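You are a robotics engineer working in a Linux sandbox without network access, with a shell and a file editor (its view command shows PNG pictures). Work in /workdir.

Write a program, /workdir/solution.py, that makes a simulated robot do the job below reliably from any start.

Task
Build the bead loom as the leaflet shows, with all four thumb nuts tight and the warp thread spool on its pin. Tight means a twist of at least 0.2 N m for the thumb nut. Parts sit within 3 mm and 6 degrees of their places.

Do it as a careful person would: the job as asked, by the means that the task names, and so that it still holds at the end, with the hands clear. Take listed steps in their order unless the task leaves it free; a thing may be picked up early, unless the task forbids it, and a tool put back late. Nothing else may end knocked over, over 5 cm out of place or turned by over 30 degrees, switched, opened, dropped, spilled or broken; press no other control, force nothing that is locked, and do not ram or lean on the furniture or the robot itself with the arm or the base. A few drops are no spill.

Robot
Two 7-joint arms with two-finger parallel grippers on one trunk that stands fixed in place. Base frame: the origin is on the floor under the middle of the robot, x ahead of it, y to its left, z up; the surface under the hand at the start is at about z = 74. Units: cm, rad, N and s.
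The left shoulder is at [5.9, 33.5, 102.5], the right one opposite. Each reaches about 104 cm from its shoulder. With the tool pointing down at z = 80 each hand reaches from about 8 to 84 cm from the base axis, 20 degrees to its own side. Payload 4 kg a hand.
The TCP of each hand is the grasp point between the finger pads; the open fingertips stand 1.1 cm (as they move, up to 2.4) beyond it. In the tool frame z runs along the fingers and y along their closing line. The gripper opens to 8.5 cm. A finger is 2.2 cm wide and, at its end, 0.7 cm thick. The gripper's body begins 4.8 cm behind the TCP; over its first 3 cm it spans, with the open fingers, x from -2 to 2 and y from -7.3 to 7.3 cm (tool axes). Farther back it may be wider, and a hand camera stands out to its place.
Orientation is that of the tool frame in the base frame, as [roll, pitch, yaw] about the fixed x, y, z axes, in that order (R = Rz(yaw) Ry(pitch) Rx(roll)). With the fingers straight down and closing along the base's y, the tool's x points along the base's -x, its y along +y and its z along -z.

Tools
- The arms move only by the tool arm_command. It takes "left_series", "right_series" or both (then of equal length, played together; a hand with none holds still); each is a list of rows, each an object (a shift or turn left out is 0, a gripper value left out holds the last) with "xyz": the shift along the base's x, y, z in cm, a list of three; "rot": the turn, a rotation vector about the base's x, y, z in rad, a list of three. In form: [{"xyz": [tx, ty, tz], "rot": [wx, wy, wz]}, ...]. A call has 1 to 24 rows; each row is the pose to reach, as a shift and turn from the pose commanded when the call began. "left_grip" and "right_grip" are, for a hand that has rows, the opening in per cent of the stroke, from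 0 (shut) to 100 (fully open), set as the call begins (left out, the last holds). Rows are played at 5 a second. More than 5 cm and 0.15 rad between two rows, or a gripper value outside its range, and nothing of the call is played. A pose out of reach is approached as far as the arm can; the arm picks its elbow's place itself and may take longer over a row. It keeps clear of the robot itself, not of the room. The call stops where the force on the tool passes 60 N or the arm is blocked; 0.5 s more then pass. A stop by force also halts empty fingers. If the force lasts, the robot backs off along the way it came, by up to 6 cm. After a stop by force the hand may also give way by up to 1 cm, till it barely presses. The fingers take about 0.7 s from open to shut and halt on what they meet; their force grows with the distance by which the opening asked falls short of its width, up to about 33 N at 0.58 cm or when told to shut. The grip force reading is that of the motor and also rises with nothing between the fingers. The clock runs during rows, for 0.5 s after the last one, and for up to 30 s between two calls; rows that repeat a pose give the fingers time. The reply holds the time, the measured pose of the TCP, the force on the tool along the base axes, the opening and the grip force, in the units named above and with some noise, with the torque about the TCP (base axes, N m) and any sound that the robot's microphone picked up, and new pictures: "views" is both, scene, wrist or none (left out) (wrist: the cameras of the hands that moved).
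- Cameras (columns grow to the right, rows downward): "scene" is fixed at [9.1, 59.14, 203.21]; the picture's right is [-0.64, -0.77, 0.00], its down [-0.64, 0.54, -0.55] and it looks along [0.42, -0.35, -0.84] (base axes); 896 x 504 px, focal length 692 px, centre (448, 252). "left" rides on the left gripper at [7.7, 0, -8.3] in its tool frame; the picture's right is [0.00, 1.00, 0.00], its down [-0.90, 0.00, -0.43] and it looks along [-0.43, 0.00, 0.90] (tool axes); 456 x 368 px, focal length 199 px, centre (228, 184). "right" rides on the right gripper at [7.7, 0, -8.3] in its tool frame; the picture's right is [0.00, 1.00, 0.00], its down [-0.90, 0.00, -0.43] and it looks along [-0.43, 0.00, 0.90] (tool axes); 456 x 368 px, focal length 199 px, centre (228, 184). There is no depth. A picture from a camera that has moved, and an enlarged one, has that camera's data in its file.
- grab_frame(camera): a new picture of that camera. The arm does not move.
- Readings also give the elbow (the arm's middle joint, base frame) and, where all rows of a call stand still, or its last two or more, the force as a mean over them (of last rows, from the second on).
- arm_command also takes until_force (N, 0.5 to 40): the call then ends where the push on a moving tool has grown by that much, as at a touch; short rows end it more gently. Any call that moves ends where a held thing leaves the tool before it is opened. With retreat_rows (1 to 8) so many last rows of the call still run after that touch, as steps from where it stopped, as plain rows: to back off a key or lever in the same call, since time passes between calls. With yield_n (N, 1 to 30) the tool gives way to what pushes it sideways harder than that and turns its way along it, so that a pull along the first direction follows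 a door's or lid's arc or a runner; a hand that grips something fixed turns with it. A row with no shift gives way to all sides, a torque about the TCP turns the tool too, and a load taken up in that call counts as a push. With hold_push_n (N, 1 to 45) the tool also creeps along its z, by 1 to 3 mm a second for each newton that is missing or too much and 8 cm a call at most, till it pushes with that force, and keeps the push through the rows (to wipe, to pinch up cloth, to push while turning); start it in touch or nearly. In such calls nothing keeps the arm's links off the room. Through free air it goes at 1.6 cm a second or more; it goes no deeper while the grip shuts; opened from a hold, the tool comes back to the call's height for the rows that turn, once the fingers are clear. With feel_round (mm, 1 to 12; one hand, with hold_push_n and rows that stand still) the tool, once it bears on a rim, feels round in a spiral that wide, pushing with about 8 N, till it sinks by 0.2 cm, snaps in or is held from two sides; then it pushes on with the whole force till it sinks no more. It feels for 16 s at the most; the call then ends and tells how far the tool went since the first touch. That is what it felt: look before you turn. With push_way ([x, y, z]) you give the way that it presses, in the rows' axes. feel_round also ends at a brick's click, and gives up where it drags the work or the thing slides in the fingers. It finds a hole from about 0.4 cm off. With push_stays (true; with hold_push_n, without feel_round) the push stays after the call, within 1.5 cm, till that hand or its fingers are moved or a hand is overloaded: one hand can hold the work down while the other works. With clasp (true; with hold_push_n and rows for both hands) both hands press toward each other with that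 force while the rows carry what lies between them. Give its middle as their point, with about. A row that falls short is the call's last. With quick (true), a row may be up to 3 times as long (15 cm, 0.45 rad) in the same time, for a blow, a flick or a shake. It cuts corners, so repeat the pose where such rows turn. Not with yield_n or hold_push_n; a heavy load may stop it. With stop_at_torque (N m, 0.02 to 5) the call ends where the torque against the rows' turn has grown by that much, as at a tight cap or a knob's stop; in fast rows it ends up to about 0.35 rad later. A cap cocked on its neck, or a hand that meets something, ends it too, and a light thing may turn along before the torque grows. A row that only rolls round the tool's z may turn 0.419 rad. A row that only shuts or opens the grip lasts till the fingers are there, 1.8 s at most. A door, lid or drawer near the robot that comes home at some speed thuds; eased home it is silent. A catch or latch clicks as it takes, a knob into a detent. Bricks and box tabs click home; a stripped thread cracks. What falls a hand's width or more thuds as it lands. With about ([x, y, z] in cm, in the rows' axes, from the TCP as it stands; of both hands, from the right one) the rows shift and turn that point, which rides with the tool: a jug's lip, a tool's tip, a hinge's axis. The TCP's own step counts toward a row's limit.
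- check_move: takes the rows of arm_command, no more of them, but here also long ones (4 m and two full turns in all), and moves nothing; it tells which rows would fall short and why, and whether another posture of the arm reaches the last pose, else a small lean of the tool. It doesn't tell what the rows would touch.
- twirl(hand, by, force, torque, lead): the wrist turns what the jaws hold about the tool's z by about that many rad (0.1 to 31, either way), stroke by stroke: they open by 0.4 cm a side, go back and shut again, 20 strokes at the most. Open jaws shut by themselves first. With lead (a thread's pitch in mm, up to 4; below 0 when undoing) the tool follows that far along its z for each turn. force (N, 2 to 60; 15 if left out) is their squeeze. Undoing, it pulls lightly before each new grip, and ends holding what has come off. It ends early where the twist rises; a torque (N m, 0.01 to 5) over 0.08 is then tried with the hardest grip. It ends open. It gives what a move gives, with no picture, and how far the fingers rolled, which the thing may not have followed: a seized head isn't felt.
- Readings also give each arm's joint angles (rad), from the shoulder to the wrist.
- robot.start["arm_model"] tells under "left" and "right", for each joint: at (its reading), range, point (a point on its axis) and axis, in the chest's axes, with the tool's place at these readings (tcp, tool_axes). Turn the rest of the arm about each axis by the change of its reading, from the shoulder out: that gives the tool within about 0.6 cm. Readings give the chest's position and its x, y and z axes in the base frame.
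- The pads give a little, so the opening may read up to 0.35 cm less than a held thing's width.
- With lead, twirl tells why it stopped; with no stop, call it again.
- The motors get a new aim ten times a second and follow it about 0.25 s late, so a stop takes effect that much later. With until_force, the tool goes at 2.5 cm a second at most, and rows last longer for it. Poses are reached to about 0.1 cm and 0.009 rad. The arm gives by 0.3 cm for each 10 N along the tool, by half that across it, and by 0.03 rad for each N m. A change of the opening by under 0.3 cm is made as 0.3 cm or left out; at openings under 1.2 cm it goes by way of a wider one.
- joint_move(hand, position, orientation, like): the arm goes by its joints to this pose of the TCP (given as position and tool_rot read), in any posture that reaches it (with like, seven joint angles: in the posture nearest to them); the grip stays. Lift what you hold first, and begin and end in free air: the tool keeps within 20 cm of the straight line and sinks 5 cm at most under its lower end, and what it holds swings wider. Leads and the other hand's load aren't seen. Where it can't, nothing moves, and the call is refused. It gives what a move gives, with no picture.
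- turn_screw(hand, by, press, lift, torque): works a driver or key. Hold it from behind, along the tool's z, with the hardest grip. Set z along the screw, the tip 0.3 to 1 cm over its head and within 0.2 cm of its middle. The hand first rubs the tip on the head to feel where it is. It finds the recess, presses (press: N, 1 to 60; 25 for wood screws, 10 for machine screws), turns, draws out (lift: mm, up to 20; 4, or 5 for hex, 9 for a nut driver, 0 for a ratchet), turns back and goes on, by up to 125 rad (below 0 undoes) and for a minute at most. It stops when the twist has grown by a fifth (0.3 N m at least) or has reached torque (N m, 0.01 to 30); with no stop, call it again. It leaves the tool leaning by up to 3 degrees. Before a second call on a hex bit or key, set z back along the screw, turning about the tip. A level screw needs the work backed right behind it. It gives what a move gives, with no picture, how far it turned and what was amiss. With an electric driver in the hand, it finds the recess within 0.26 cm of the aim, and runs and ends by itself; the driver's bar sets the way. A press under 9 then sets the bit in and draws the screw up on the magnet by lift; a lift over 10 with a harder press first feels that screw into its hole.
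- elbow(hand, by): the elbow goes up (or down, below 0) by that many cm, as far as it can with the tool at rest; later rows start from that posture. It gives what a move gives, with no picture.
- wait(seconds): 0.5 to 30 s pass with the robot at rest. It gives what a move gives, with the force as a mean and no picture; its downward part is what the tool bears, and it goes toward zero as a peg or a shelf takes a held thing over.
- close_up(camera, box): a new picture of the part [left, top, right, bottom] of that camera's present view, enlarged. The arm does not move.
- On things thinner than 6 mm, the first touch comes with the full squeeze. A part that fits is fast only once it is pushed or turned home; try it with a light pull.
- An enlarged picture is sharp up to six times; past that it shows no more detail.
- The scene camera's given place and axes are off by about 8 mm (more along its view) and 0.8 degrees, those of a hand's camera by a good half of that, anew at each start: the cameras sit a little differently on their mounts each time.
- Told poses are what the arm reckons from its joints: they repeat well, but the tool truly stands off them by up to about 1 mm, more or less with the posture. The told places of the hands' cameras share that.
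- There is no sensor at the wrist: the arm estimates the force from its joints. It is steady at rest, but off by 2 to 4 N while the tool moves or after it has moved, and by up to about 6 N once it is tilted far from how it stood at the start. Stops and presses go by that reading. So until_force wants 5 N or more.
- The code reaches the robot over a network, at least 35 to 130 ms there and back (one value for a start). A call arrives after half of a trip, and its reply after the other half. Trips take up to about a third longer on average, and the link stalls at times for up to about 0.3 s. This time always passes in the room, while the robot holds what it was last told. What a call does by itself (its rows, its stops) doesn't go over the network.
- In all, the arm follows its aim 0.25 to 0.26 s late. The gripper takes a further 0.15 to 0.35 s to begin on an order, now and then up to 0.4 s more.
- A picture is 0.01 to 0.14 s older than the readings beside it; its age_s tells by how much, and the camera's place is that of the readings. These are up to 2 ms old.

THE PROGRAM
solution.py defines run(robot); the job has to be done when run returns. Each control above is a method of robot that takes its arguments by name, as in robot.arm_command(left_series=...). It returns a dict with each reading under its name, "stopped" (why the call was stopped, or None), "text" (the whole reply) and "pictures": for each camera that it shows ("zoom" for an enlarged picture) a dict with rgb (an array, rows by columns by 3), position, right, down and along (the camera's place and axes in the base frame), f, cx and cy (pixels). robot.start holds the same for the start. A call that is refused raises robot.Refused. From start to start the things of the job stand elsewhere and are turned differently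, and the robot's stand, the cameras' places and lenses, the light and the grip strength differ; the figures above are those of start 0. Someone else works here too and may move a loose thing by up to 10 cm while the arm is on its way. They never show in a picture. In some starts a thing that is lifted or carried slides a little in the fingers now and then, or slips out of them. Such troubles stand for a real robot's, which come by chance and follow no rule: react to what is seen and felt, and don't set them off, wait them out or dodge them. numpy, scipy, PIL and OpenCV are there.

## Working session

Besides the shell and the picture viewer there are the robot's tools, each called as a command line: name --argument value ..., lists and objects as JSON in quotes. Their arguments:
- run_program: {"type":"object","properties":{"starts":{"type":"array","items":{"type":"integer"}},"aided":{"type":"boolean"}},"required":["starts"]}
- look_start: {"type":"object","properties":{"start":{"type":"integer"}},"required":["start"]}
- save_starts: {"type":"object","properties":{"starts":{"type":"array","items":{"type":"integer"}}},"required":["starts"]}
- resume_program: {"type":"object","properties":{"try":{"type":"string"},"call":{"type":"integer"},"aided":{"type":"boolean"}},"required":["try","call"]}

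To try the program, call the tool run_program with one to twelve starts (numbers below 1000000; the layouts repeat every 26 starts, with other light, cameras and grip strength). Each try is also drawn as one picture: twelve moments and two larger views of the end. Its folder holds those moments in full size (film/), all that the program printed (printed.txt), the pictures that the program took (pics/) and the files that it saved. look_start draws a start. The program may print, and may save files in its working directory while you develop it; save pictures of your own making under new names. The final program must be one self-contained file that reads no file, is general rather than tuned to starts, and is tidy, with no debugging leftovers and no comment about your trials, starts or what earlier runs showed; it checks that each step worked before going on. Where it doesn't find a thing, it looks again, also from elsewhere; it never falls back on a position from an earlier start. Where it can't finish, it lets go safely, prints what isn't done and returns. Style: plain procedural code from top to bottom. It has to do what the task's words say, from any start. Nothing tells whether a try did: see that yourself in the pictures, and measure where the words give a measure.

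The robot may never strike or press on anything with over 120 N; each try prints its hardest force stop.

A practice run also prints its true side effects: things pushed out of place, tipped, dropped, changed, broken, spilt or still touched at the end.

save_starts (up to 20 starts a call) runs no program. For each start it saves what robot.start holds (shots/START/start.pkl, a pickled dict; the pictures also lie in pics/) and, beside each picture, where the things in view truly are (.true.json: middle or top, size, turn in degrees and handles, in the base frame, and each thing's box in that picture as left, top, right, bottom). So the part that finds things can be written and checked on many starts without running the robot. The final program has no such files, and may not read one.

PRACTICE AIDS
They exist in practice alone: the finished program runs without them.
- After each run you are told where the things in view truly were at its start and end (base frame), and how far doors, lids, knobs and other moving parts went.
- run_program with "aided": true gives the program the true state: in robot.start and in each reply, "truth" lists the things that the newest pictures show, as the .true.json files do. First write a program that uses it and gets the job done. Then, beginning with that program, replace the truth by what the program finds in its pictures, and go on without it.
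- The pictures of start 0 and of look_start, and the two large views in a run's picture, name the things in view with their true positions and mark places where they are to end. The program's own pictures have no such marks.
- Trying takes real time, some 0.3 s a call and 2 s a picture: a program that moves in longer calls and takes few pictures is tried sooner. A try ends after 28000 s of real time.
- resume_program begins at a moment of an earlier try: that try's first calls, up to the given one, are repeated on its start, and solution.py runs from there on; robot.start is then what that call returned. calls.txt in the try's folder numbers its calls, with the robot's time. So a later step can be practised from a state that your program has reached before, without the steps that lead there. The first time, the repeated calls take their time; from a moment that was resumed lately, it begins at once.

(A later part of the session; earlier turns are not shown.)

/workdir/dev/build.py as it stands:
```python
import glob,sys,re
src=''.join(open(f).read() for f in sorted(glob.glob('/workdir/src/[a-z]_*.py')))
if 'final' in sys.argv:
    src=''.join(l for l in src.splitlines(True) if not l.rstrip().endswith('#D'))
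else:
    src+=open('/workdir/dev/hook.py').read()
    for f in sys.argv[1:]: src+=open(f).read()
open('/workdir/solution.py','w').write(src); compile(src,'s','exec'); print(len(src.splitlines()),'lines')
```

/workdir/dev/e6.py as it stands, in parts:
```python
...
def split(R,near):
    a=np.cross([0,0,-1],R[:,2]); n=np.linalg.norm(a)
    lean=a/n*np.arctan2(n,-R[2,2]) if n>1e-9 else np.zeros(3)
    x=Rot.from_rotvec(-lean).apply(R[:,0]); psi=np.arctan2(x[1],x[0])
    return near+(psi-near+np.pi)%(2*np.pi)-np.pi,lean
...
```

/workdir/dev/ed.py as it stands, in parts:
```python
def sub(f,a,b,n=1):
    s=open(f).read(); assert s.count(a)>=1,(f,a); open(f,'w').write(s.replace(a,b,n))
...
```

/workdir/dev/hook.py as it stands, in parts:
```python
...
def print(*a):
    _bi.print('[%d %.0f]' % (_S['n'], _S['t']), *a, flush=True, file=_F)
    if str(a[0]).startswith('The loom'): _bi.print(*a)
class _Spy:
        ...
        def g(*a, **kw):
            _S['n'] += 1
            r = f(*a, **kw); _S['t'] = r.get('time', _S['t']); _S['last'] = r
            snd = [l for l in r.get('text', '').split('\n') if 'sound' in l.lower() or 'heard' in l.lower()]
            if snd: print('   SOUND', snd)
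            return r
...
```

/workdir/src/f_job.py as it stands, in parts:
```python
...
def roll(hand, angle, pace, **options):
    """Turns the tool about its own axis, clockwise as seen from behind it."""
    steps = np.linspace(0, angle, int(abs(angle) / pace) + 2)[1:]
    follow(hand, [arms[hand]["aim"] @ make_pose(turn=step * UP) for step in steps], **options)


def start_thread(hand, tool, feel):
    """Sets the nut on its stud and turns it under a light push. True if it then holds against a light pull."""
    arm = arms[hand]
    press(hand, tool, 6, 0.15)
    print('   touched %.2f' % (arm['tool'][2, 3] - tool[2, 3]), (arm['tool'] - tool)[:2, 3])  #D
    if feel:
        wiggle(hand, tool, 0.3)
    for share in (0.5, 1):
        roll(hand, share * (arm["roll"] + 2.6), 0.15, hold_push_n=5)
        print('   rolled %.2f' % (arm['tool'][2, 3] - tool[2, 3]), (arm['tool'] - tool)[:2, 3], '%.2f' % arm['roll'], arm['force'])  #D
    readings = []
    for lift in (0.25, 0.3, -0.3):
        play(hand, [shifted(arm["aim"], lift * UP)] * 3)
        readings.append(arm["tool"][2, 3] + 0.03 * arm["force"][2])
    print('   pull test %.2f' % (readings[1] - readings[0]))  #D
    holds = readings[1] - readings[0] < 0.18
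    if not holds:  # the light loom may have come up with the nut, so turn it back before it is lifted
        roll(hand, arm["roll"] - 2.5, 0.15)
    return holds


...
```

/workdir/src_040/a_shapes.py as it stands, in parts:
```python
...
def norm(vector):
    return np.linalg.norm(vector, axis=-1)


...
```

```bash
cd /workdir && cat > /tmp/e1.py <<'EOF'
exec(open('/workdir/dev/ed.py').read())
sub(F, '''    """Sets the nut on its stud and turns it under a light push. True if it then holds against a light pull."""''',
 '''    """Sets the nut on its stud and turns it under a light push. True if it sinks on, or holds against a light pull."""''')
sub(F, '''    readings = []
    for lift in (0.25, 0.3, -0.3):''', '''    has_sunk, readings = arm["tool"][2, 3] - tool[2, 3] < 1.05, []
    for lift in (0.25, 0.3, -0.3):''')
sub(F, '''    holds = readings[1] - readings[0] < 0.18
    if not holds:  # the light loom may have come up with the nut, so turn it back before it is lifted
        roll(hand, arm["roll"] - 2.5, 0.15)
    return holds
''', '''    return has_sunk or readings[1] - readings[0] < 0.1
''')
EOF
python3 /tmp/e1.py && python3 dev/build.py && grep -n -A20 "^def start_thread" src/f_job.py
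for f in runs/0{29,3,40}*/log.txt; do grep -h -E "touched|rolled|pull test" $f | sed -E 's/\[[^]]*\]//g' | awk -v f=$f '/touched/{t=$2} /rolled/{r=$2} /pull test/{print r, t, $3, f}'; done 2>/dev/null | sort -n | awk '$1>0.5 && $1<1.5'
```

```text
2071 lines
484:def start_thread(hand, tool, feel):
485-    """Sets the nut on its stud and turns it under a light push. True if it sinks on, or holds against a light pull."""
486-    arm = arms[hand]
487-    press(hand, tool, 6, 0.15)
488-    print('   touched %.2f' % (arm['tool'][2, 3] - tool[2, 3]), (arm['tool'] - tool)[:2, 3])  #D
489-    if feel:
490-        wiggle(hand, tool, 0.3)
491-    for share in (0.5, 1):
492-        roll(hand, share * (arm["roll"] + 2.6), 0.15, hold_push_n=5)
493-        print('   rolled %.2f' % (arm['tool'][2, 3] - tool[2, 3]), (arm['tool'] - tool)[:2, 3], '%.2f' % arm['roll'], arm['force'])  #D
494-    has_sunk, readings = arm["tool"][2, 3] - tool[2, 3] < 1.05, []
495-    for lift in (0.25, 0.3, -0.3):
496-        play(hand, [shifted(arm["aim"], lift * UP)] * 3)
497-        readings.append(arm["tool"][2, 3] + 0.03 * arm["force"][2])
498-    print('   pull test %.2f' % (readings[1] - readings[0]))  #D
499-    return has_sunk or readings[1] - readings[0] < 0.1
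500-
501-
502-def insert(hand, seat, entry):
503-    """Carries the held part to its seat, measuring both on the way, and lowers it. False if it doesn't go in."""
504-    arm = arms[hand]
0.51 0.57 -0.14 runs/031_start1027/log.txt
0.51 0.57 -0.17 runs/031_start1022/log.txt
0.51 0.58 -0.13 runs/032_start1028/log.txt
0.51 0.58 -0.15 runs/031_start1027/log.txt
0.51 0.58 -0.17 runs/031_start1021/log.txt
0.51 0.58 -0.23 runs/029_start1014/log.txt
0.51 0.59 -0.13 runs/033_start1040/log.txt
0.51 0.59 -0.14 runs/040_start4021/log.txt
0.51 0.59 -0.20 runs/029_start1013/log.txt
0.51 0.60 -0.21 runs/032_start1037/log.txt
0.51 0.61 -0.17 runs/031_start1027/log.txt
0.51 0.61 -0.20 runs/031_start25/log.txt
0.51 0.63 -0.26 runs/033_start1039/log.txt
0.52 0.59 -0.14 runs/031_start1016/log.txt
0.52 0.60 -0.07 runs/031_start1028/log.txt
0.52 0.60 -0.08 runs/033_start1039/log.txt
0.52 0.60 -0.13 runs/032_start1036/log.txt
0.52 0.60 -0.21 runs/029_start122/log.txt
0.52 0.61 -0.12 runs/033_start1048/log.txt
0.52 0.61 -0.16 runs/029_start1011/log.txt
0.52 0.63 -0.12 runs/040_start4087/log.txt
0.52 0.65 -0.14 runs/029_start1005/log.txt
0.52 0.81 -0.12 runs/033_start1044/log.txt
0.53 0.59 -0.20 runs/031_start25/log.txt
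0.53 0.60 -0.16 runs/033_start1042/log.txt
0.53 0.62 -0.09 runs/032_start1038/log.txt
0.53 0.66 -0.15 runs/029_start1015/log.txt
0.54 0.57 -0.13 runs/040_start4060/log.txt
0.54 0.59 -0.19 runs/032_start1032/log.txt
0.54 0.62 -0.14 runs/033_start1048/log.txt
0.55 0.52 -0.15 runs/040_start4060/log.txt
0.55 0.60 -0.23 runs/029_start1013/log.txt
0.55 0.98 0.11 runs/040_start4065/log.txt
0.56 0.67 -0.21 runs/040_start4092/log.txt
0.60 0.71 -0.19 runs/031_start1020/log.txt
0.69 0.93 -0.10 runs/029_start1016/log.txt
0.82 0.92 -0.09 runs/031_start1024/log.txt
1.20 1.28 0.31 runs/040_start4065/log.txt
1.30 1.35 0.29 runs/040_start4065/log.txt
1.47 1.52 0.28 runs/040_start4065/log.txt
1.49 1.53 0.28 runs/040_start4065/log.txt
1.49 1.55 0.34 runs/040_start4065/log.txt
```

```bash
cd /workdir && rm -rf src_042 && cp -r src src_042 && python3 dev/build.py final && cp solution.py solution_final_042.py && grep -n "#D\|NUTS\|truth\|open(" solution.py; awk 'length>120' solution.py | wc -l; python3 -m pyflakes solution.py 2>&1 | head
```

```text
1993 lines
0
python3.13: No module named pyflakes
```

run_program --starts '[2014,2015,2016,2017,2018,2019,2020,2021,2022,2023,2024,2025]'

```text
start 2014: the program ran to its end; ended at 1856 s after 561 calls; force stops 0; side effects: none; picture: runs/042_start2014/film.png
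truly, at the start (base frame, cm): loom base middle [66.7, 0.7, 77.9], turned -90.0 degrees; loom side middle [61.2, 36.3, 76.0], turned -13.0 degrees; loom top rail middle [64.4, 21.5, 74.6], turned 0.0 degrees; warp roller middle [53.9, -14.2, 75.3], turned -147.0 degrees; spring bridge middle [66.7, -42.2, 75.7], turned 130.0 degrees; loom side middle [61.0, 49.3, 76.0], turned -10.0 degrees; loom top rail middle [63.7, 28.5, 74.6], turned -3.0 degrees; warp roller middle [56.7, -42.6, 75.3], turned -4.0 degrees; spring bridge middle [80.1, -26.3, 75.7], turned -176.0 degrees; warp thread spool middle [68.4, -24.2, 76.6], turned -112.0 degrees; thumb nut middle [53.9, -3.0, 74.8], turned 145.0 degrees; thumb nut middle [51.5, 5.6, 74.8], turned -158.0 degrees; thumb nut middle [65.8, -29.9, 74.8], turned -108.0 degrees; thumb nut middle [78.1, -3.5, 74.8], turned 142.0 degrees
truly, at the end (base frame, cm): loom base middle [62.7, 0.6, 77.9], turned -93.0 degrees; loom side middle [67.4, 3.2, 77.8], turned -93.0 degrees; loom top rail middle [58.4, 3.7, 80.4], turned -93.0 degrees; warp roller middle [63.6, 15.9, 79.3], turned -93.0 degrees; spring bridge middle [63.4, 12.6, 80.3], turned 87.0 degrees; loom side middle [58.4, 3.7, 77.8], turned -93.0 degrees; loom top rail middle [67.3, 3.2, 80.4], turned -93.0 degrees; warp roller middle [62.3, -9.0, 79.3], turned 87.0 degrees; spring bridge middle [62.4, -5.7, 80.3], turned 87.0 degrees; warp thread spool middle [61.9, -14.6, 78.4], turned -90.0 degrees; thumb nut middle [67.1, -1.4, 81.8], turned -154.0 degrees; thumb nut middle [67.6, 7.6, 81.8], turned -75.0 degrees; thumb nut middle [58.6, 8.1, 81.8], turned -1.0 degrees; thumb nut middle [58.1, -0.8, 81.8], turned -115.0 degrees
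Trying again: there is no room to take the nut.
The loom is built.

start 2015: the program ran to its end; ended at 1816 s after 527 calls; force stops 0; side effects: none; picture: runs/042_start2015/film.png
truly, at the start (base frame, cm): loom base middle [68.1, 8.6, 77.9], turned 89.0 degrees; loom side middle [73.6, 42.8, 76.0], turned 180.0 degrees; loom top rail middle [66.7, 55.6, 74.6], turned 12.0 degrees; warp roller middle [83.6, -4.4, 75.3], turned -52.0 degrees; spring bridge middle [80.8, -18.4, 75.7], turned -80.0 degrees; loom side middle [68.0, 46.3, 76.0], turned 0.0 degrees; loom top rail middle [72.8, 36.2, 74.6], turned -170.0 degrees; warp roller middle [72.5, -41.7, 75.3], turned -96.0 degrees; spring bridge middle [70.0, -27.7, 75.7], turned 128.0 degrees; warp thread spool middle [57.4, -20.8, 76.6], turned 110.0 degrees; thumb nut middle [63.4, -17.3, 74.8], turned -109.0 degrees; thumb nut middle [57.2, 3.6, 74.8], turned 126.0 degrees; thumb nut middle [55.0, 21.8, 74.8], turned -87.0 degrees; thumb nut middle [69.9, -13.8, 74.8], turned -17.0 degrees
truly, at the end (base frame, cm): loom base middle [63.4, 8.7, 77.9], turned 94.0 degrees; loom side middle [59.1, 5.6, 77.8], turned 93.0 degrees; loom top rail middle [59.1, 5.7, 80.4], turned -87.0 degrees; warp roller middle [62.9, 18.3, 79.3], turned -87.0 degrees; spring bridge middle [63.1, 15.1, 80.3], turned -87.0 degrees; loom side middle [68.1, 6.1, 77.8], turned -86.0 degrees; loom top rail middle [68.0, 6.1, 80.4], turned 93.0 degrees; warp roller middle [64.4, -6.6, 79.3], turned -87.0 degrees; spring bridge middle [64.2, -3.3, 80.3], turned 93.0 degrees; warp thread spool middle [62.5, 23.8, 78.4], turned 173.0 degrees; thumb nut middle [59.3, 1.2, 81.8], turned -4.0 degrees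; thumb nut middle [67.7, 10.7, 81.8], turned -127.0 degrees; thumb nut middle [68.3, 1.7, 81.8], turned -40.0 degrees; thumb nut middle [58.8, 10.2, 81.8], turned 63.0 degrees
The loom is built.

start 2016: the program ran to its end; ended at 2384 s after 685 calls; force stops 0; side effects: none; picture: runs/042_start2016/film.png
truly, at the start (base frame, cm): loom base middle [63.8, 11.8, 77.9], turned -86.0 degrees; loom side middle [58.1, 47.2, 76.0], turned 180.0 degrees; loom top rail middle [60.2, 33.5, 74.6], turned 0.0 degrees; warp roller middle [78.2, 18.9, 75.3], turned -155.0 degrees; spring bridge middle [48.0, -11.0, 75.7], turned -11.0 degrees; loom side middle [63.3, 59.2, 76.0], turned 154.0 degrees; loom top rail middle [73.6, 41.5, 74.6], turned -5.0 degrees; warp roller middle [71.6, -29.7, 75.3], turned -13.0 degrees; spring bridge middle [48.0, 3.4, 75.7], turned 49.0 degrees; warp thread spool middle [58.6, -21.4, 76.6], turned 111.0 degrees; thumb nut middle [45.7, 17.3, 74.8], turned -83.0 degrees; thumb nut middle [48.2, 21.9, 74.8], turned 97.0 degrees; thumb nut middle [49.1, 27.9, 74.8], turned 166.0 degrees; thumb nut middle [59.9, -12.1, 74.8], turned -154.0 degrees
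truly, at the end (base frame, cm): loom base middle [63.7, 11.8, 77.9], turned -87.0 degrees; loom side middle [68.0, 14.8, 77.8], turned 93.0 degrees; loom top rail middle [59.1, 14.3, 80.4], turned -86.0 degrees; warp roller middle [64.3, 2.1, 79.3], turned -87.0 degrees; spring bridge middle [63.0, 23.8, 80.3], turned 94.0 degrees; loom side middle [59.1, 14.3, 77.8], turned 94.0 degrees; loom top rail middle [68.1, 14.9, 80.4], turned -86.0 degrees; warp roller middle [62.7, 27.0, 79.3], turned 93.0 degrees; spring bridge middle [64.2, 5.4, 80.3], turned 93.0 degrees; warp thread spool middle [64.7, -3.4, 78.4], turned 123.0 degrees; thumb nut middle [68.3, 10.3, 81.8], turned 9.0 degrees; thumb nut middle [67.7, 19.3, 81.8], turned -173.0 degrees; thumb nut middle [59.3, 9.8, 81.8], turned -125.0 degrees; thumb nut middle [58.8, 18.8, 81.8], turned -47.0 degrees
Trying again: the fingers didn't get hold of the roller.
Trying again: the bridge doesn't go in.
The loom is built.

start 2017: the program ran to its end; ended at 2234 s after 603 calls; force stops 0; side effects: none; picture: runs/042_start2017/film.png
truly, at the start (base frame, cm): loom base middle [63.5, -0.3, 77.9], turned -103.0 degrees; loom side middle [57.3, 53.7, 76.0], turned 161.0 degrees; loom top rail middle [58.7, 23.6, 74.6], turned -4.0 degrees; warp roller middle [79.4, -30.3, 75.3], turned 80.0 degrees; spring bridge middle [54.0, -23.9, 75.7], turned 87.0 degrees; loom side middle [57.5, 42.7, 76.0], turned 2.0 degrees; loom top rail middle [66.4, 35.7, 74.6], turned -9.0 degrees; warp roller middle [65.3, -29.8, 75.3], turned -174.0 degrees; spring bridge middle [48.7, -39.0, 75.7], turned 40.0 degrees; warp thread spool middle [57.4, -40.4, 76.6], turned -106.0 degrees; thumb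 nut middle [48.5, 7.8, 74.8], turned 61.0 degrees; thumb nut middle [59.5, 28.7, 74.8], turned 172.0 degrees; thumb nut middle [46.7, -5.7, 74.8], turned 179.0 degrees; thumb nut middle [46.1, -15.0, 74.8], turned -118.0 degrees; loom leaflet middle [91.6, -2.8, 87.3], turned -76.0 degrees
truly, at the end (base frame, cm): loom base middle [63.2, 0.0, 77.9], turned -103.0 degrees; loom side middle [59.4, 3.7, 77.8], turned 77.0 degrees; loom top rail middle [68.1, 1.8, 80.4], turned -103.0 degrees; warp roller middle [61.1, -9.5, 79.3], turned 78.0 degrees; spring bridge middle [65.8, 11.7, 80.3], turned 77.0 degrees; loom side middle [68.2, 1.8, 77.8], turned -103.0 degrees; loom top rail middle [59.4, 3.6, 80.4], turned -103.0 degrees; warp roller middle [66.6, 14.9, 79.3], turned -103.0 degrees; spring bridge middle [61.8, -6.2, 80.3], turned 77.0 degrees; warp thread spool middle [59.9, -14.8, 78.4], turned -88.0 degrees; thumb nut middle [69.2, 6.1, 81.8], turned 139.0 degrees; thumb nut middle [60.4, 8.0, 81.8], turned -141.0 degrees; thumb nut middle [67.2, -2.7, 81.8], turned -104.0 degrees; thumb nut middle [58.4, -0.7, 81.8], turned -38.0 degrees
The loom is built.

start 2018: the program ran to its end; ended at 2505 s after 770 calls; force stops 0; side effects: none; picture: runs/042_start2018/film.png
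truly, at the start (base frame, cm): loom base middle [59.2, -0.1, 77.9], turned 92.0 degrees; loom side middle [56.1, 35.6, 76.0], turned 9.0 degrees; loom top rail middle [63.7, 24.4, 74.6], turned 3.0 degrees; warp roller middle [72.2, -8.2, 75.3], turned 159.0 degrees; spring bridge middle [47.7, -41.1, 75.7], turned 6.0 degrees; loom side middle [58.9, 45.2, 76.0], turned -164.0 degrees; loom top rail middle [60.2, 28.7, 74.6], turned 0.0 degrees; warp roller middle [71.4, -40.1, 75.3], turned -98.0 degrees; spring bridge middle [59.0, -28.1, 75.7], turned -59.0 degrees; warp thread spool middle [43.2, -31.1, 76.6], turned -73.0 degrees; thumb nut middle [79.2, 9.5, 74.8], turned 115.0 degrees; thumb nut middle [47.5, 14.3, 74.8], turned -45.0 degrees; thumb nut middle [46.3, -4.9, 74.8], turned -114.0 degrees; thumb nut middle [69.8, -24.1, 74.8], turned 123.0 degrees
truly, at the end (base frame, cm): loom base middle [59.4, -0.1, 77.9], turned 92.0 degrees; loom side middle [64.1, -2.8, 77.8], turned -88.0 degrees; loom top rail middle [64.1, -2.8, 80.4], turned -88.0 degrees; warp roller middle [59.2, 9.5, 79.3], turned 92.0 degrees; spring bridge middle [59.3, 6.3, 80.3], turned 91.0 degrees; loom side middle [55.1, -3.0, 77.8], turned 92.0 degrees; loom top rail middle [55.0, -3.0, 80.4], turned -88.0 degrees; warp roller middle [60.2, -15.4, 79.3], turned -88.0 degrees; spring bridge middle [60.0, -12.1, 80.3], turned -89.0 degrees; warp thread spool middle [58.9, 15.0, 78.4], turned 85.0 degrees; thumb nut middle [54.9, 1.4, 81.8], turned -59.0 degrees; thumb nut middle [63.9, 1.8, 81.8], turned 18.0 degrees; thumb nut middle [64.2, -7.2, 81.8], turned -46.0 degrees; thumb nut middle [55.2, -7.6, 81.8], turned -143.0 degrees
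Trying again: the side has slipped out of the fingers.
Trying again: the bridge has slipped out of the fingers.
Trying again: the fingers didn't get hold of the nut.
Trying again: the nut has slipped out of the fingers.
The loom is built.

start 2019: the program ran to its end; ended at 2328 s after 642 calls; force stops 0; side effects: none; picture: runs/042_start2019/film.png
truly, at the start (base frame, cm): loom base middle [67.6, 11.7, 77.9], turned -80.0 degrees; loom side middle [68.8, 45.2, 76.0], turned -172.0 degrees; loom top rail middle [65.2, 33.5, 74.6], turned 0.0 degrees; warp roller middle [80.3, -13.4, 75.3], turned -83.0 degrees; spring bridge middle [50.9, -25.6, 75.7], turned -61.0 degrees; loom side middle [62.8, 59.9, 76.0], turned 36.0 degrees; loom top rail middle [68.9, 37.6, 74.6], turned -2.0 degrees; warp roller middle [63.9, -19.5, 75.3], turned -147.0 degrees; spring bridge middle [79.6, -25.2, 75.7], turned 87.0 degrees; warp thread spool middle [64.4, -33.5, 76.6], turned 111.0 degrees; thumb nut middle [48.0, 12.0, 74.8], turned 83.0 degrees; thumb nut middle [54.8, 10.5, 74.8], turned 174.0 degrees; thumb nut middle [50.3, -4.2, 74.8], turned -147.0 degrees; thumb nut middle [49.9, -10.9, 74.8], turned -160.0 degrees
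truly, at the end (base frame, cm): loom base middle [67.2, 12.0, 77.9], turned -80.0 degrees; loom side middle [71.2, 15.5, 77.8], turned 100.0 degrees; loom top rail middle [71.2, 15.4, 80.4], turned -80.0 degrees; warp roller middle [64.8, 27.1, 79.3], turned 100.0 degrees; spring bridge middle [65.3, 23.8, 80.3], turned -80.0 degrees; loom side middle [62.4, 14.0, 77.8], turned -81.0 degrees; loom top rail middle [62.4, 14.0, 80.4], turned -81.0 degrees; warp roller middle [68.9, 2.4, 79.3], turned -80.0 degrees; spring bridge middle [68.3, 5.7, 80.3], turned 100.0 degrees; warp thread spool middle [69.8, -3.0, 78.4], turned 134.0 degrees; thumb nut middle [70.5, 19.9, 81.8], turned -169.0 degrees; thumb nut middle [72.0, 11.0, 81.8], turned -80.0 degrees; thumb nut middle [63.1, 9.5, 81.8], turned -40.0 degrees; thumb nut middle [61.6, 18.4, 81.8], turned -54.0 degrees
Trying again: the roller has slipped out of the fingers.
The loom is built.

start 2020: the program ran to its end; ended at 1732 s after 532 calls; force stops 0; side effects: none; picture: runs/042_start2020/film.png
truly, at the start (base frame, cm): loom base middle [62.5, 1.3, 77.9], turned -89.0 degrees; loom side middle [68.3, 37.9, 76.0], turned -4.0 degrees; loom top rail middle [70.8, 23.6, 74.6], turned 4.0 degrees; warp roller middle [79.2, -2.1, 75.3], turned 158.0 degrees; spring bridge middle [68.4, -49.0, 75.7], turned 54.0 degrees; loom side middle [68.9, 51.8, 76.0], turned -1.0 degrees; loom top rail middle [70.8, 31.1, 74.6], turned -171.0 degrees; warp roller middle [79.7, -31.2, 75.3], turned 13.0 degrees; spring bridge middle [53.4, -39.5, 75.7], turned -25.0 degrees; warp thread spool middle [61.7, -29.1, 76.6], turned 123.0 degrees; thumb nut middle [48.5, 18.8, 74.8], turned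 71.0 degrees; thumb nut middle [50.4, -5.7, 74.8], turned 140.0 degrees; thumb nut middle [74.2, 9.8, 74.8], turned 84.0 degrees; thumb nut middle [50.4, -13.9, 74.8], turned 173.0 degrees
truly, at the end (base frame, cm): loom base middle [62.4, 1.6, 77.9], turned -89.0 degrees; loom side middle [66.9, 4.5, 77.8], turned -89.0 degrees; loom top rail middle [66.9, 4.5, 80.4], turned -89.0 degrees; warp roller middle [62.8, -8.1, 79.3], turned 92.0 degrees; spring bridge middle [62.1, 13.6, 80.3], turned 91.0 degrees; loom side middle [57.9, 4.3, 77.8], turned -89.0 degrees; loom top rail middle [57.9, 4.2, 80.4], turned 91.0 degrees; warp roller middle [62.1, 16.9, 79.3], turned 92.0 degrees; spring bridge middle [62.6, -4.8, 80.3], turned -89.0 degrees; warp thread spool middle [62.8, -13.5, 78.4], turned 130.0 degrees; thumb nut middle [66.8, 8.9, 81.8], turned 145.0 degrees; thumb nut middle [67.0, -0.1, 81.8], turned -143.0 degrees; thumb nut middle [57.8, 8.7, 81.8], turned 157.0 degrees; thumb nut middle [58.0, -0.2, 81.8], turned -95.0 degrees
Trying again: the rail has slipped out of the fingers.
The loom is built.

start 2021: the program ran to its end; ended at 2013 s after 569 calls; force stops 0; side effects: none; picture: runs/042_start2021/film.png
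truly, at the start (base frame, cm): loom base middle [57.4, -0.9, 77.9], turned -86.0 degrees; loom side middle [60.5, 34.6, 76.0], turned -178.0 degrees; loom top rail middle [58.4, 22.9, 74.6], turned 2.0 degrees; warp roller middle [71.7, -13.3, 75.3], turned -157.0 degrees; spring bridge middle [62.9, -32.7, 75.7], turned -22.0 degrees; loom side middle [60.5, 45.6, 76.0], turned 11.0 degrees; loom top rail middle [57.5, 28.8, 74.6], turned 8.0 degrees; warp roller middle [49.9, -31.2, 75.3], turned -94.0 degrees; spring bridge middle [45.7, -41.2, 75.7], turned -38.0 degrees; warp thread spool middle [40.4, -8.3, 76.6], turned 129.0 degrees; thumb nut middle [40.4, -16.1, 74.8], turned -82.0 degrees; thumb nut middle [45.8, -0.2, 74.8], turned 145.0 degrees; thumb nut middle [74.6, -23.8, 74.8], turned 108.0 degrees; thumb nut middle [45.2, 9.4, 74.8], turned -105.0 degrees; loom leaflet middle [87.9, 6.2, 87.3], turned -90.0 degrees
truly, at the end (base frame, cm): loom base middle [57.2, -0.5, 77.9], turned -86.0 degrees; loom side middle [61.5, 2.6, 77.8], turned 94.0 degrees; loom top rail middle [61.5, 2.6, 80.4], turned -86.0 degrees; warp roller middle [56.3, 14.8, 79.3], turned 93.0 degrees; spring bridge middle [57.7, -6.9, 80.3], turned -87.0 degrees; loom side middle [52.6, 2.0, 77.8], turned -86.0 degrees; loom top rail middle [52.5, 2.0, 80.4], turned -86.0 degrees; warp roller middle [57.9, -10.1, 79.3], turned -86.0 degrees; spring bridge middle [56.5, 11.5, 80.3], turned -87.0 degrees; warp thread spool middle [58.2, -15.7, 78.4], turned 117.0 degrees; thumb nut middle [52.8, -2.5, 81.8], turned 11.0 degrees; thumb nut middle [61.8, -2.0, 81.8], turned -144.0 degrees; thumb nut middle [52.3, 6.4, 81.8], turned -135.0 degrees; thumb nut middle [61.2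, 7.0, 81.8], turned -45.0 degrees
Trying again: the fingers have got the roller by the wrong spot.
The loom is built.

start 2022: the program ran to its end; ended at 1575 s after 455 calls; force stops 0; side effects: none; picture: runs/042_start2022/film.png
truly, at the start (base frame, cm): loom base middle [59.6, 12.7, 77.9], turned -88.0 degrees; loom side middle [58.2, 43.6, 76.0], turned 5.0 degrees; loom top rail middle [58.9, 34.7, 74.6], turned 0.0 degrees; warp roller middle [79.7, -8.3, 75.3], turned 147.0 degrees; spring bridge middle [46.2, -8.9, 75.7], turned 42.0 degrees; loom side middle [56.6, 54.5, 76.0], turned -7.0 degrees; loom top rail middle [60.2, 38.7, 74.6], turned 0.0 degrees; warp roller middle [60.4, -15.0, 75.3], turned -128.0 degrees; spring bridge middle [58.2, -28.3, 75.7], turned -114.0 degrees; warp thread spool middle [76.6, -21.9, 76.6], turned -16.0 degrees; thumb nut middle [71.3, 27.7, 74.8], turned 42.0 degrees; thumb nut middle [73.3, 20.6, 74.8], turned -98.0 degrees; thumb nut middle [47.1, -20.2, 74.8], turned -174.0 degrees; thumb nut middle [48.4, 2.0, 74.8], turned 40.0 degrees; loom leaflet middle [91.0, 22.7, 87.3], turned -103.0 degrees
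truly, at the end (base frame, cm): loom base middle [59.4, 12.9, 77.9], turned -89.0 degrees; loom side middle [63.9, 15.8, 77.8], turned -89.0 degrees; loom top rail middle [63.9, 15.8, 80.4], turned -89.0 degrees; warp roller middle [59.3, 28.3, 79.3], turned 91.0 degrees; spring bridge middle [59.6, 6.6, 80.3], turned 91.0 degrees; loom side middle [54.9, 15.7, 77.8], turned -89.0 degrees; loom top rail middle [54.9, 15.7, 80.4], turned -89.0 degrees; warp roller middle [59.7, 3.3, 79.3], turned -89.0 degrees; spring bridge middle [59.3, 25.0, 80.3], turned -89.0 degrees; warp thread spool middle [59.7, -2.2, 78.4], turned 6.0 degrees; thumb nut middle [64.0, 11.3, 81.8], turned 119.0 degrees; thumb nut middle [54.8, 20.1, 81.8], turned -23.0 degrees; thumb nut middle [55.0, 11.1, 81.8], turned -66.0 degrees; thumb nut middle [63.8, 20.3, 81.8], turned 137.0 degrees
The loom is built.

start 2023: the program ran to its end; ended at 2008 s after 644 calls; force stops 0; side effects: none; picture: runs/042_start2023/film.png
truly, at the start (base frame, cm): loom base middle [73.2, 5.8, 77.9], turned 98.0 degrees; loom side middle [73.1, 56.5, 76.0], turned -167.0 degrees; loom top rail middle [60.9, 27.4, 74.6], turned 1.0 degrees; warp roller middle [64.4, -17.9, 75.3], turned -84.0 degrees; spring bridge middle [68.3, -26.5, 75.7], turned -105.0 degrees; loom side middle [80.1, 41.1, 76.0], turned 174.0 degrees; loom top rail middle [62.3, 34.1, 74.6], turned 9.0 degrees; warp roller middle [87.4, -24.8, 75.3], turned -125.0 degrees; spring bridge middle [50.2, 1.6, 75.7], turned -32.0 degrees; warp thread spool middle [58.6, -29.1, 76.6], turned -111.0 degrees; thumb nut middle [53.1, 23.4, 74.8], turned -95.0 degrees; thumb nut middle [57.9, 43.4, 74.8],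 turned 104.0 degrees; thumb nut middle [57.8, 6.8, 74.8], turned -134.0 degrees; thumb nut middle [56.3, 16.2, 74.8], turned -14.0 degrees
truly, at the end (base frame, cm): loom base middle [61.9, 4.1, 77.9], turned 104.0 degrees; loom side middle [67.0, 2.5, 77.8], turned 104.0 degrees; loom top rail middle [67.0, 2.5, 80.4], turned -76.0 degrees; warp roller middle [59.6, 13.5, 79.3], turned -76.0 degrees; spring bridge middle [64.9, -7.5, 80.3], turned -76.0 degrees; loom side middle [58.3, 0.3, 77.8], turned 104.0 degrees; loom top rail middle [58.2, 0.4, 80.4], turned -76.0 degrees; warp roller middle [65.7, -10.7, 79.3], turned -76.0 degrees; spring bridge middle [60.4, 10.2, 80.3], turned 104.0 degrees; warp thread spool middle [58.1, 18.8, 78.4], turned -39.0 degrees; thumb nut middle [59.3, -4.0, 81.8], turned -44.0 degrees; thumb nut middle [57.1, 4.7, 81.8], turned -65.0 degrees; thumb nut middle [68.0, -1.9, 81.8], turned -55.0 degrees; thumb nut middle [65.8, 6.9, 81.8], turned 74.0 degrees
Trying again: the nut has slipped out of the fingers.
The loom is built.

start 2024: the program ran to its end; ended at 2196 s after 722 calls; force stops 0; side effects: none; picture: runs/042_start2024/film.png
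truly, at the start (base frame, cm): loom base middle [76.3, 2.9, 77.9], turned 84.0 degrees; loom side middle [65.5, 42.4, 76.0], turned -8.0 degrees; loom top rail middle [68.7, 26.4, 74.6], turned 9.0 degrees; warp roller middle [77.6, -19.5, 75.3], turned -92.0 degrees; spring bridge middle [53.2, -20.5, 75.7], turned 101.0 degrees; loom side middle [63.3, 56.1, 76.0], turned -150.0 degrees; loom top rail middle [70.6, 33.9, 74.6], turned -8.0 degrees; warp roller middle [76.4, -32.1, 75.3], turned 85.0 degrees; spring bridge middle [70.2, -44.2, 75.7], turned 130.0 degrees; warp thread spool middle [48.0, 0.8, 76.6], turned -56.0 degrees; thumb nut middle [60.7, -5.5, 74.8], turned -125.0 degrees; thumb nut middle [59.1, 7.2, 74.8], turned 44.0 degrees; thumb nut middle [58.2, 19.4, 74.8], turned 49.0 degrees; thumb nut middle [52.8, 7.8, 74.8], turned 50.0 degrees
truly, at the end (base frame, cm): loom base middle [63.4, 3.9, 77.9], turned 96.0 degrees; loom side middle [68.3, 1.6, 77.8], turned -84.0 degrees; loom top rail middle [68.2, 1.6, 80.4], turned -84.0 degrees; warp roller middle [62.6, 13.6, 79.3], turned -84.0 degrees; spring bridge middle [64.8, -8.0, 80.3], turned 96.0 degrees; loom side middle [59.3, 0.6, 77.8], turned 96.0 degrees; loom top rail middle [59.3, 0.8, 80.4], turned -84.0 degrees; warp roller middle [65.2, -11.3, 79.3], turned 96.0 degrees; spring bridge middle [62.9, 10.3, 80.3], turned 95.0 degrees; warp thread spool middle [61.9, 19.0, 78.4], turned -29.0 degrees; thumb nut middle [68.6, -2.9, 81.8], turned -34.0 degrees; thumb nut middle [58.8, 5.2, 81.8], turned -136.0 degrees; thumb nut middle [59.7, -3.8, 81.8], turned 113.0 degrees; thumb nut middle [67.7, 6.1, 81.8], turned 116.0 degrees
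Trying again: the fingers didn't get hold of the nut.
Trying again: the nut has slipped out of the fingers.
Trying again: the nut has slipped out of the fingers.
Trying again: no hand can get at the nut.
Trying again: the fingers didn't get hold of the nut.
Trying again: the fingers didn't get hold of the nut.
Trying again: the nut has slipped out of the fingers.
The loom is built.

start 2025: the program ran to its end; ended at 1637 s after 481 calls; force stops 0; side effects: none; picture: runs/042_start2025/film.png
truly, at the start (base frame, cm): loom base middle [66.7, 10.7, 77.9], turned -90.0 degrees; loom side middle [75.1, 44.0, 76.0], turned -174.0 degrees; loom top rail middle [64.9, 34.0, 74.6], turned 0.0 degrees; warp roller middle [84.8, 9.2, 75.3], turned 11.0 degrees; spring bridge middle [51.6, -4.4, 75.7], turned -97.0 degrees; loom side middle [60.9, 50.8, 76.0], turned 6.0 degrees; loom top rail middle [63.3, 38.5, 74.6], turned 0.0 degrees; warp roller middle [57.4, -20.0, 75.3], turned 1.0 degrees; spring bridge middle [67.9, -33.2, 75.7], turned 99.0 degrees; warp thread spool middle [87.5, -13.3, 76.6], turned 168.0 degrees; thumb nut middle [55.2, 3.6, 74.8], turned 155.0 degrees; thumb nut middle [53.8, 16.5, 74.8], turned -124.0 degrees; thumb nut middle [55.2, -9.1, 74.8], turned -22.0 degrees; thumb nut middle [49.2, -19.9, 74.8], turned 108.0 degrees
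truly, at the end (base frame, cm): loom base middle [66.7, 10.9, 77.9], turned -90.0 degrees; loom side middle [71.3, 13.6, 77.8], turned 90.0 degrees; loom top rail middle [71.3, 13.6, 80.4], turned -90.0 degrees; warp roller middle [66.9, 1.1, 79.3], turned -90.0 degrees; spring bridge middle [66.8, 22.8, 80.3], turned -90.0 degrees; loom side middle [62.3, 13.7, 77.8], turned -90.0 degrees; loom top rail middle [62.3, 13.6, 80.4], turned -90.0 degrees; warp roller middle [67.0, 26.1, 79.3], turned 90.0 degrees; spring bridge middle [66.8, 4.5, 80.3], turned 90.0 degrees; warp thread spool middle [66.7, -4.5, 78.4], turned -142.0 degrees; thumb nut middle [71.2, 9.1, 81.8], turned -133.0 degrees; thumb nut middle [71.3, 18.1, 81.8], turned -31.0 degrees; thumb nut middle [62.3, 18.1, 81.8], turned 87.0 degrees; thumb nut middle [62.2, 9.1, 81.8], turned -146.0 degrees
Trying again: the fingers didn't get hold of the nut.
Trying again: there is no room to take the nut.
The loom is built.
```

View /workdir/runs/042_start2024/film.png

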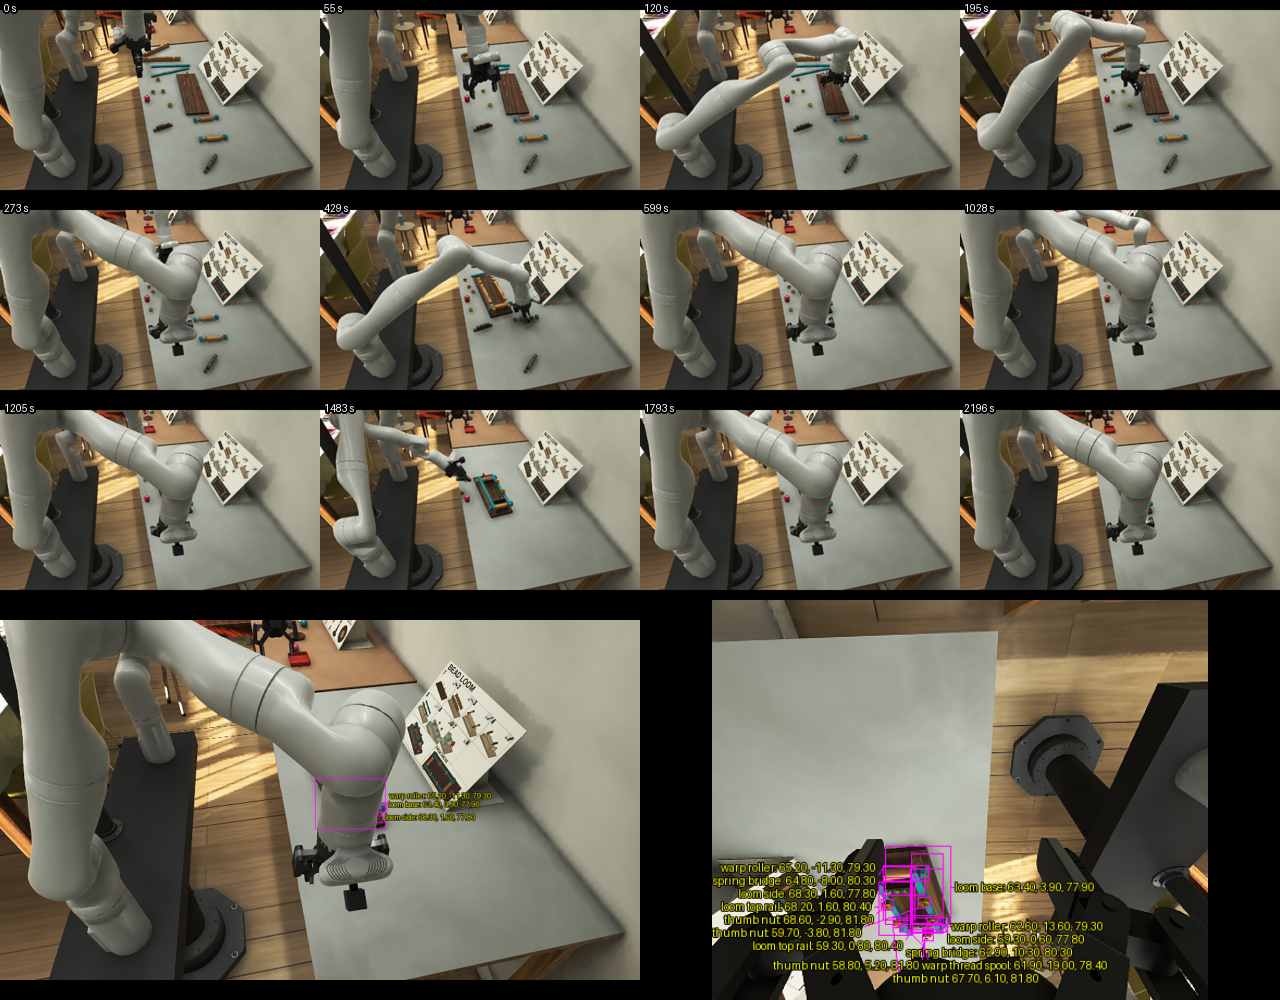

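```bash
cd /workdir && ls runs/042_start2024 runs/042_start2024/film | head -40; ls dev; cat dev/hook.py
```

```text
runs/042_start2024:
calls.txt
film
film.png
pics
printed.txt
solution.py

runs/042_start2024/film:
00_0s.png
01_55s.png
02_120s.png
03_195s.png
04_273s.png
05_429s.png
06_599s.png
07_1028s.png
08_1205s.png
09_1483s.png
10_1793s.png
11_2196s.png
build.py
drops.py
drops2.py
drops3.py
dv.py
e1.py
e2.py
e3.py
e4.py
e5.py
e6.py
ed.py
fits.pkl
hook.py
lib0.py
lib1.py
mont.py
probe_mount.py
pull.py
replay.py
strayeval.py
strayset.py
survey.py
t1.py
t10.py
t11.py
t12.py
t2.py
t20.py
t3.py
t4.py
t5.py
t6.py
t7.py
t8.py
t9.py
util.py
x0.py


import pickle as _pk, builtins as _bi, time as _tm, traceback as _tb
np.set_printoptions(precision=3, suppress=True, linewidth=200)
_LOG = []; _S = {'t': 0, 'n': 0}
_F = open('log.txt', 'w')
def print(*a):
    _bi.print('[%d %.0f]' % (_S['n'], _S['t']), *a, flush=True, file=_F)
    if str(a[0]).startswith('The loom'): _bi.print(*a)
class _Spy:
    def __init__(s, r): s.r = r; s.start = r.start; s.Refused = r.Refused
    def __getattr__(s, k):
        f = getattr(s.r, k)
        def g(*a, **kw):
            _S['n'] += 1
            r = f(*a, **kw); _S['t'] = r.get('time', _S['t']); _S['last'] = r
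            snd = [l for l in r.get('text', '').split('\n') if 'sound' in l.lower() or 'heard' in l.lower()]
            if snd: print('   SOUND', snd)
            return r
        return g
def NUTS():
    return [(t['centre'], t['yaw']) for t in _S['last'].get('truth') or [] if t['name'] == 'thumb nut' and t['centre'][2] > 80 and any(norm(np.array(t['centre'][:2]) - a['tool'][:2, 3]) < 2 for a in arms.values())]
_look = look
def look(hand):
    v = _look(hand); a = arms[hand]; r = _S['last']
    _LOG.append(dict(n=_S['n'], hand=hand, pic=r['pictures'][hand], width=a['width'], truth=r.get('truth'), mount=world['mount'][hand], told=world['told_mount'][hand],
                     held=(a['held']['kind'], a['in_hand']) if a['held'] else None,
                     things=[(t['kind'], t['pose'], t['lie']) for t in all_things()], nfit=len(world['fitted'])))
    return v
_cc = colour_cast
def colour_cast(pictures):
    _S.setdefault('survey', []).append(pictures)
    return _cc(pictures)
_run = run
def run(robot):
    t0 = _tm.process_time()
    try: _run(_Spy(robot))
    except Exception: _bi.print(_tb.format_exc())
    print('cpu %.0f' % (_tm.process_time() - t0))
    _pk.dump((_LOG, world.get('gains')), open('looks.pkl', 'wb')); _pk.dump(_S.get('survey'), open('survey.pkl', 'wb'))
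```

```bash
cd /workdir && grep -n "ROLLER_X\|BRIDGE_X\|PIN_X" src/a_shapes.py | head -5 && cat > dev/tol.py <<'EOF'
import numpy as np, sys
# per line: start; sides(4) rails(4) rollers(4) bridges(4) spool(2) nuts(8)
src=open('/workdir/src/a_shapes.py').read(); g={}; exec(src,g)
for line in sys.stdin:
    v=line.split()
    if not v: continue
    p=np.array(v[1:],float).reshape(-1,2); nuts=p[9:]; c=nuts.mean(0)
    d=nuts-c; a=np.angle(np.sum(((d[:,0]+1j*d[:,1])*np.exp(-1j*np.pi/4))**4))/4
    s=p[8]-c; sa=np.arctan2(s[1],s[0])+(np.pi if g['PIN_X']<0 else 0); a+=np.pi/2*np.round((sa-a)/(np.pi/2))
    q=(p-c)@np.array([[np.cos(a),-np.sin(a)],[np.sin(a),np.cos(a)]]); q=np.abs(q)
    ref=np.abs(np.array([(0,4.5)]*4+[(g['ROLLER_X'],0)]*2+[(g['BRIDGE_X'],0)]*2+[(g['PIN_X'],0)]+[(4.5,4.5)]*4))
    e=np.linalg.norm(q-ref,axis=1)*10
    print(v[0],'mm: sides %.1f rails %.1f rollers %.1f bridges %.1f spool %.1f nuts %.1f'%(e[:2].max(),e[2:4].max(),e[4:6].max(),e[6:8].max(),e[8],e[9:].max()))
EOF
python3 dev/tol.py <<'EOF'
2014 67.4 3.2 58.4 3.7 58.4 3.7 67.3 3.2 63.6 15.9 62.3 -9.0 63.4 12.6 62.4 -5.7 61.9 -14.6 67.1 -1.4 67.6 7.6 58.6 8.1 58.1 -0.8
2015 59.1 5.6 68.1 6.1 59.1 5.7 68.0 6.1 62.9 18.3 64.4 -6.6 63.1 15.1 64.2 -3.3 62.5 23.8 59.3 1.2 67.7 10.7 68.3 1.7 58.8 10.2
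2016 68.0 14.8 59.1 14.3 59.1 14.3 68.1 14.9 64.3 2.1 62.7 27.0 63.0 23.8 64.2 5.4 64.7 -3.4 68.3 10.3 67.7 19.3 59.3 9.8 58.8 18.8
2017 59.4 3.7 68.2 1.8 68.1 1.8 59.4 3.6 61.1 -9.5 66.6 14.9 65.8 11.7 61.8 -6.2 59.9 -14.8 69.2 6.1 60.4 8.0 67.2 -2.7 58.4 -0.7
2018 64.1 -2.8 55.1 -3.0 64.1 -2.8 55.0 -3.0 59.2 9.5 60.2 -15.4 59.3 6.3 60.0 -12.1 58.9 15.0 54.9 1.4 63.9 1.8 64.2 -7.2 55.2 -7.6
2019 71.2 15.5 62.4 14.0 71.2 15.4 62.4 14.0 64.8 27.1 68.9 2.4 65.3 23.8 68.3 5.7 69.8 -3.0 70.5 19.9 72.0 11.0 63.1 9.5 61.6 18.4
2020 66.9 4.5 57.9 4.3 66.9 4.5 57.9 4.2 62.8 -8.1 62.1 16.9 62.1 13.6 62.6 -4.8 62.8 -13.5 66.8 8.9 67.0 -0.1 57.8 8.7 58.0 -0.2
2021 61.5 2.6 52.6 2.0 61.5 2.6 52.5 2.0 56.3 14.8 57.9 -10.1 57.7 -6.9 56.5 11.5 58.2 -15.7 52.8 -2.5 61.8 -2.0 52.3 6.4 61.2 7.0
2022 63.9 15.8 54.9 15.7 63.9 15.8 54.9 15.7 59.3 28.3 59.7 3.3 59.6 6.6 59.3 25.0 59.7 -2.2 64.0 11.3 54.8 20.1 55.0 11.1 63.8 20.3
2023 67.0 2.5 58.3 0.3 67.0 2.5 58.2 0.4 59.6 13.5 65.7 -10.7 64.9 -7.5 60.4 10.2 58.1 18.8 59.3 -4.0 57.1 4.7 68.0 -1.9 65.8 6.9
2024 68.3 1.6 59.3 0.6 68.2 1.6 59.3 0.8 62.6 13.6 65.2 -11.3 64.8 -8.0 62.9 10.3 61.9 19.0 68.6 -2.9 58.8 5.2 59.7 -3.8 67.7 6.1
2025 71.3 13.6 62.3 13.7 71.3 13.6 62.3 13.6 66.9 1.1 67.0 26.1 66.8 22.8 66.8 4.5 66.7 -4.5 71.2 9.1 71.3 18.1 62.3 18.1 62.2 9.1
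EOF
```

```text
128:PIN_X = -18.0
130:BRIDGE_X = 9.2
131:ROLLER_X = 12.5
138:         post(PIN_X, 0, (1.75, 5.5), (0.6, 0.6), YELLOW), post(PIN_X, 0, (5.5, PIN_TOP), (0.6, 0.42), YELLOW)]
2014 mm: sides 1.0 rails 1.0 rollers 2.1 bridges 1.4 spool 1.0 nuts 0.5
2015 mm: sides 1.4 rails 1.1 rollers 1.7 bridges 1.5 spool 1.2 nuts 0.5
2016 mm: sides 0.7 rails 1.2 rollers 1.0 bridges 1.4 spool 1.3 nuts 0.5
2017 mm: sides 1.1 rails 1.4 rollers 0.6 bridges 1.0 spool 1.0 nuts 0.5
2018 mm: sides 0.9 rails 0.9 rollers 1.6 bridges 1.1 spool 1.0 nuts 0.4
2019 mm: sides 0.6 rails 0.6 rollers 1.1 bridges 0.8 spool 0.5 nuts 0.2
2020 mm: sides 0.9 rails 0.9 rollers 1.7 bridges 1.4 spool 1.8 nuts 0.6
2021 mm: sides 1.0 rails 1.0 rollers 1.9 bridges 1.2 spool 0.8 nuts 0.6
2022 mm: sides 1.0 rails 1.0 rollers 2.1 bridges 1.5 spool 1.4 nuts 0.0
2023 mm: sides 1.2 rails 0.8 rollers 1.3 bridges 1.7 spool 1.3 nuts 0.5
2024 mm: sides 1.3 rails 1.3 rollers 2.5 bridges 1.8 spool 0.6 nuts 0.4
2025 mm: sides 0.9 rails 0.6 rollers 2.2 bridges 1.4 spool 1.1 nuts 0.4
```

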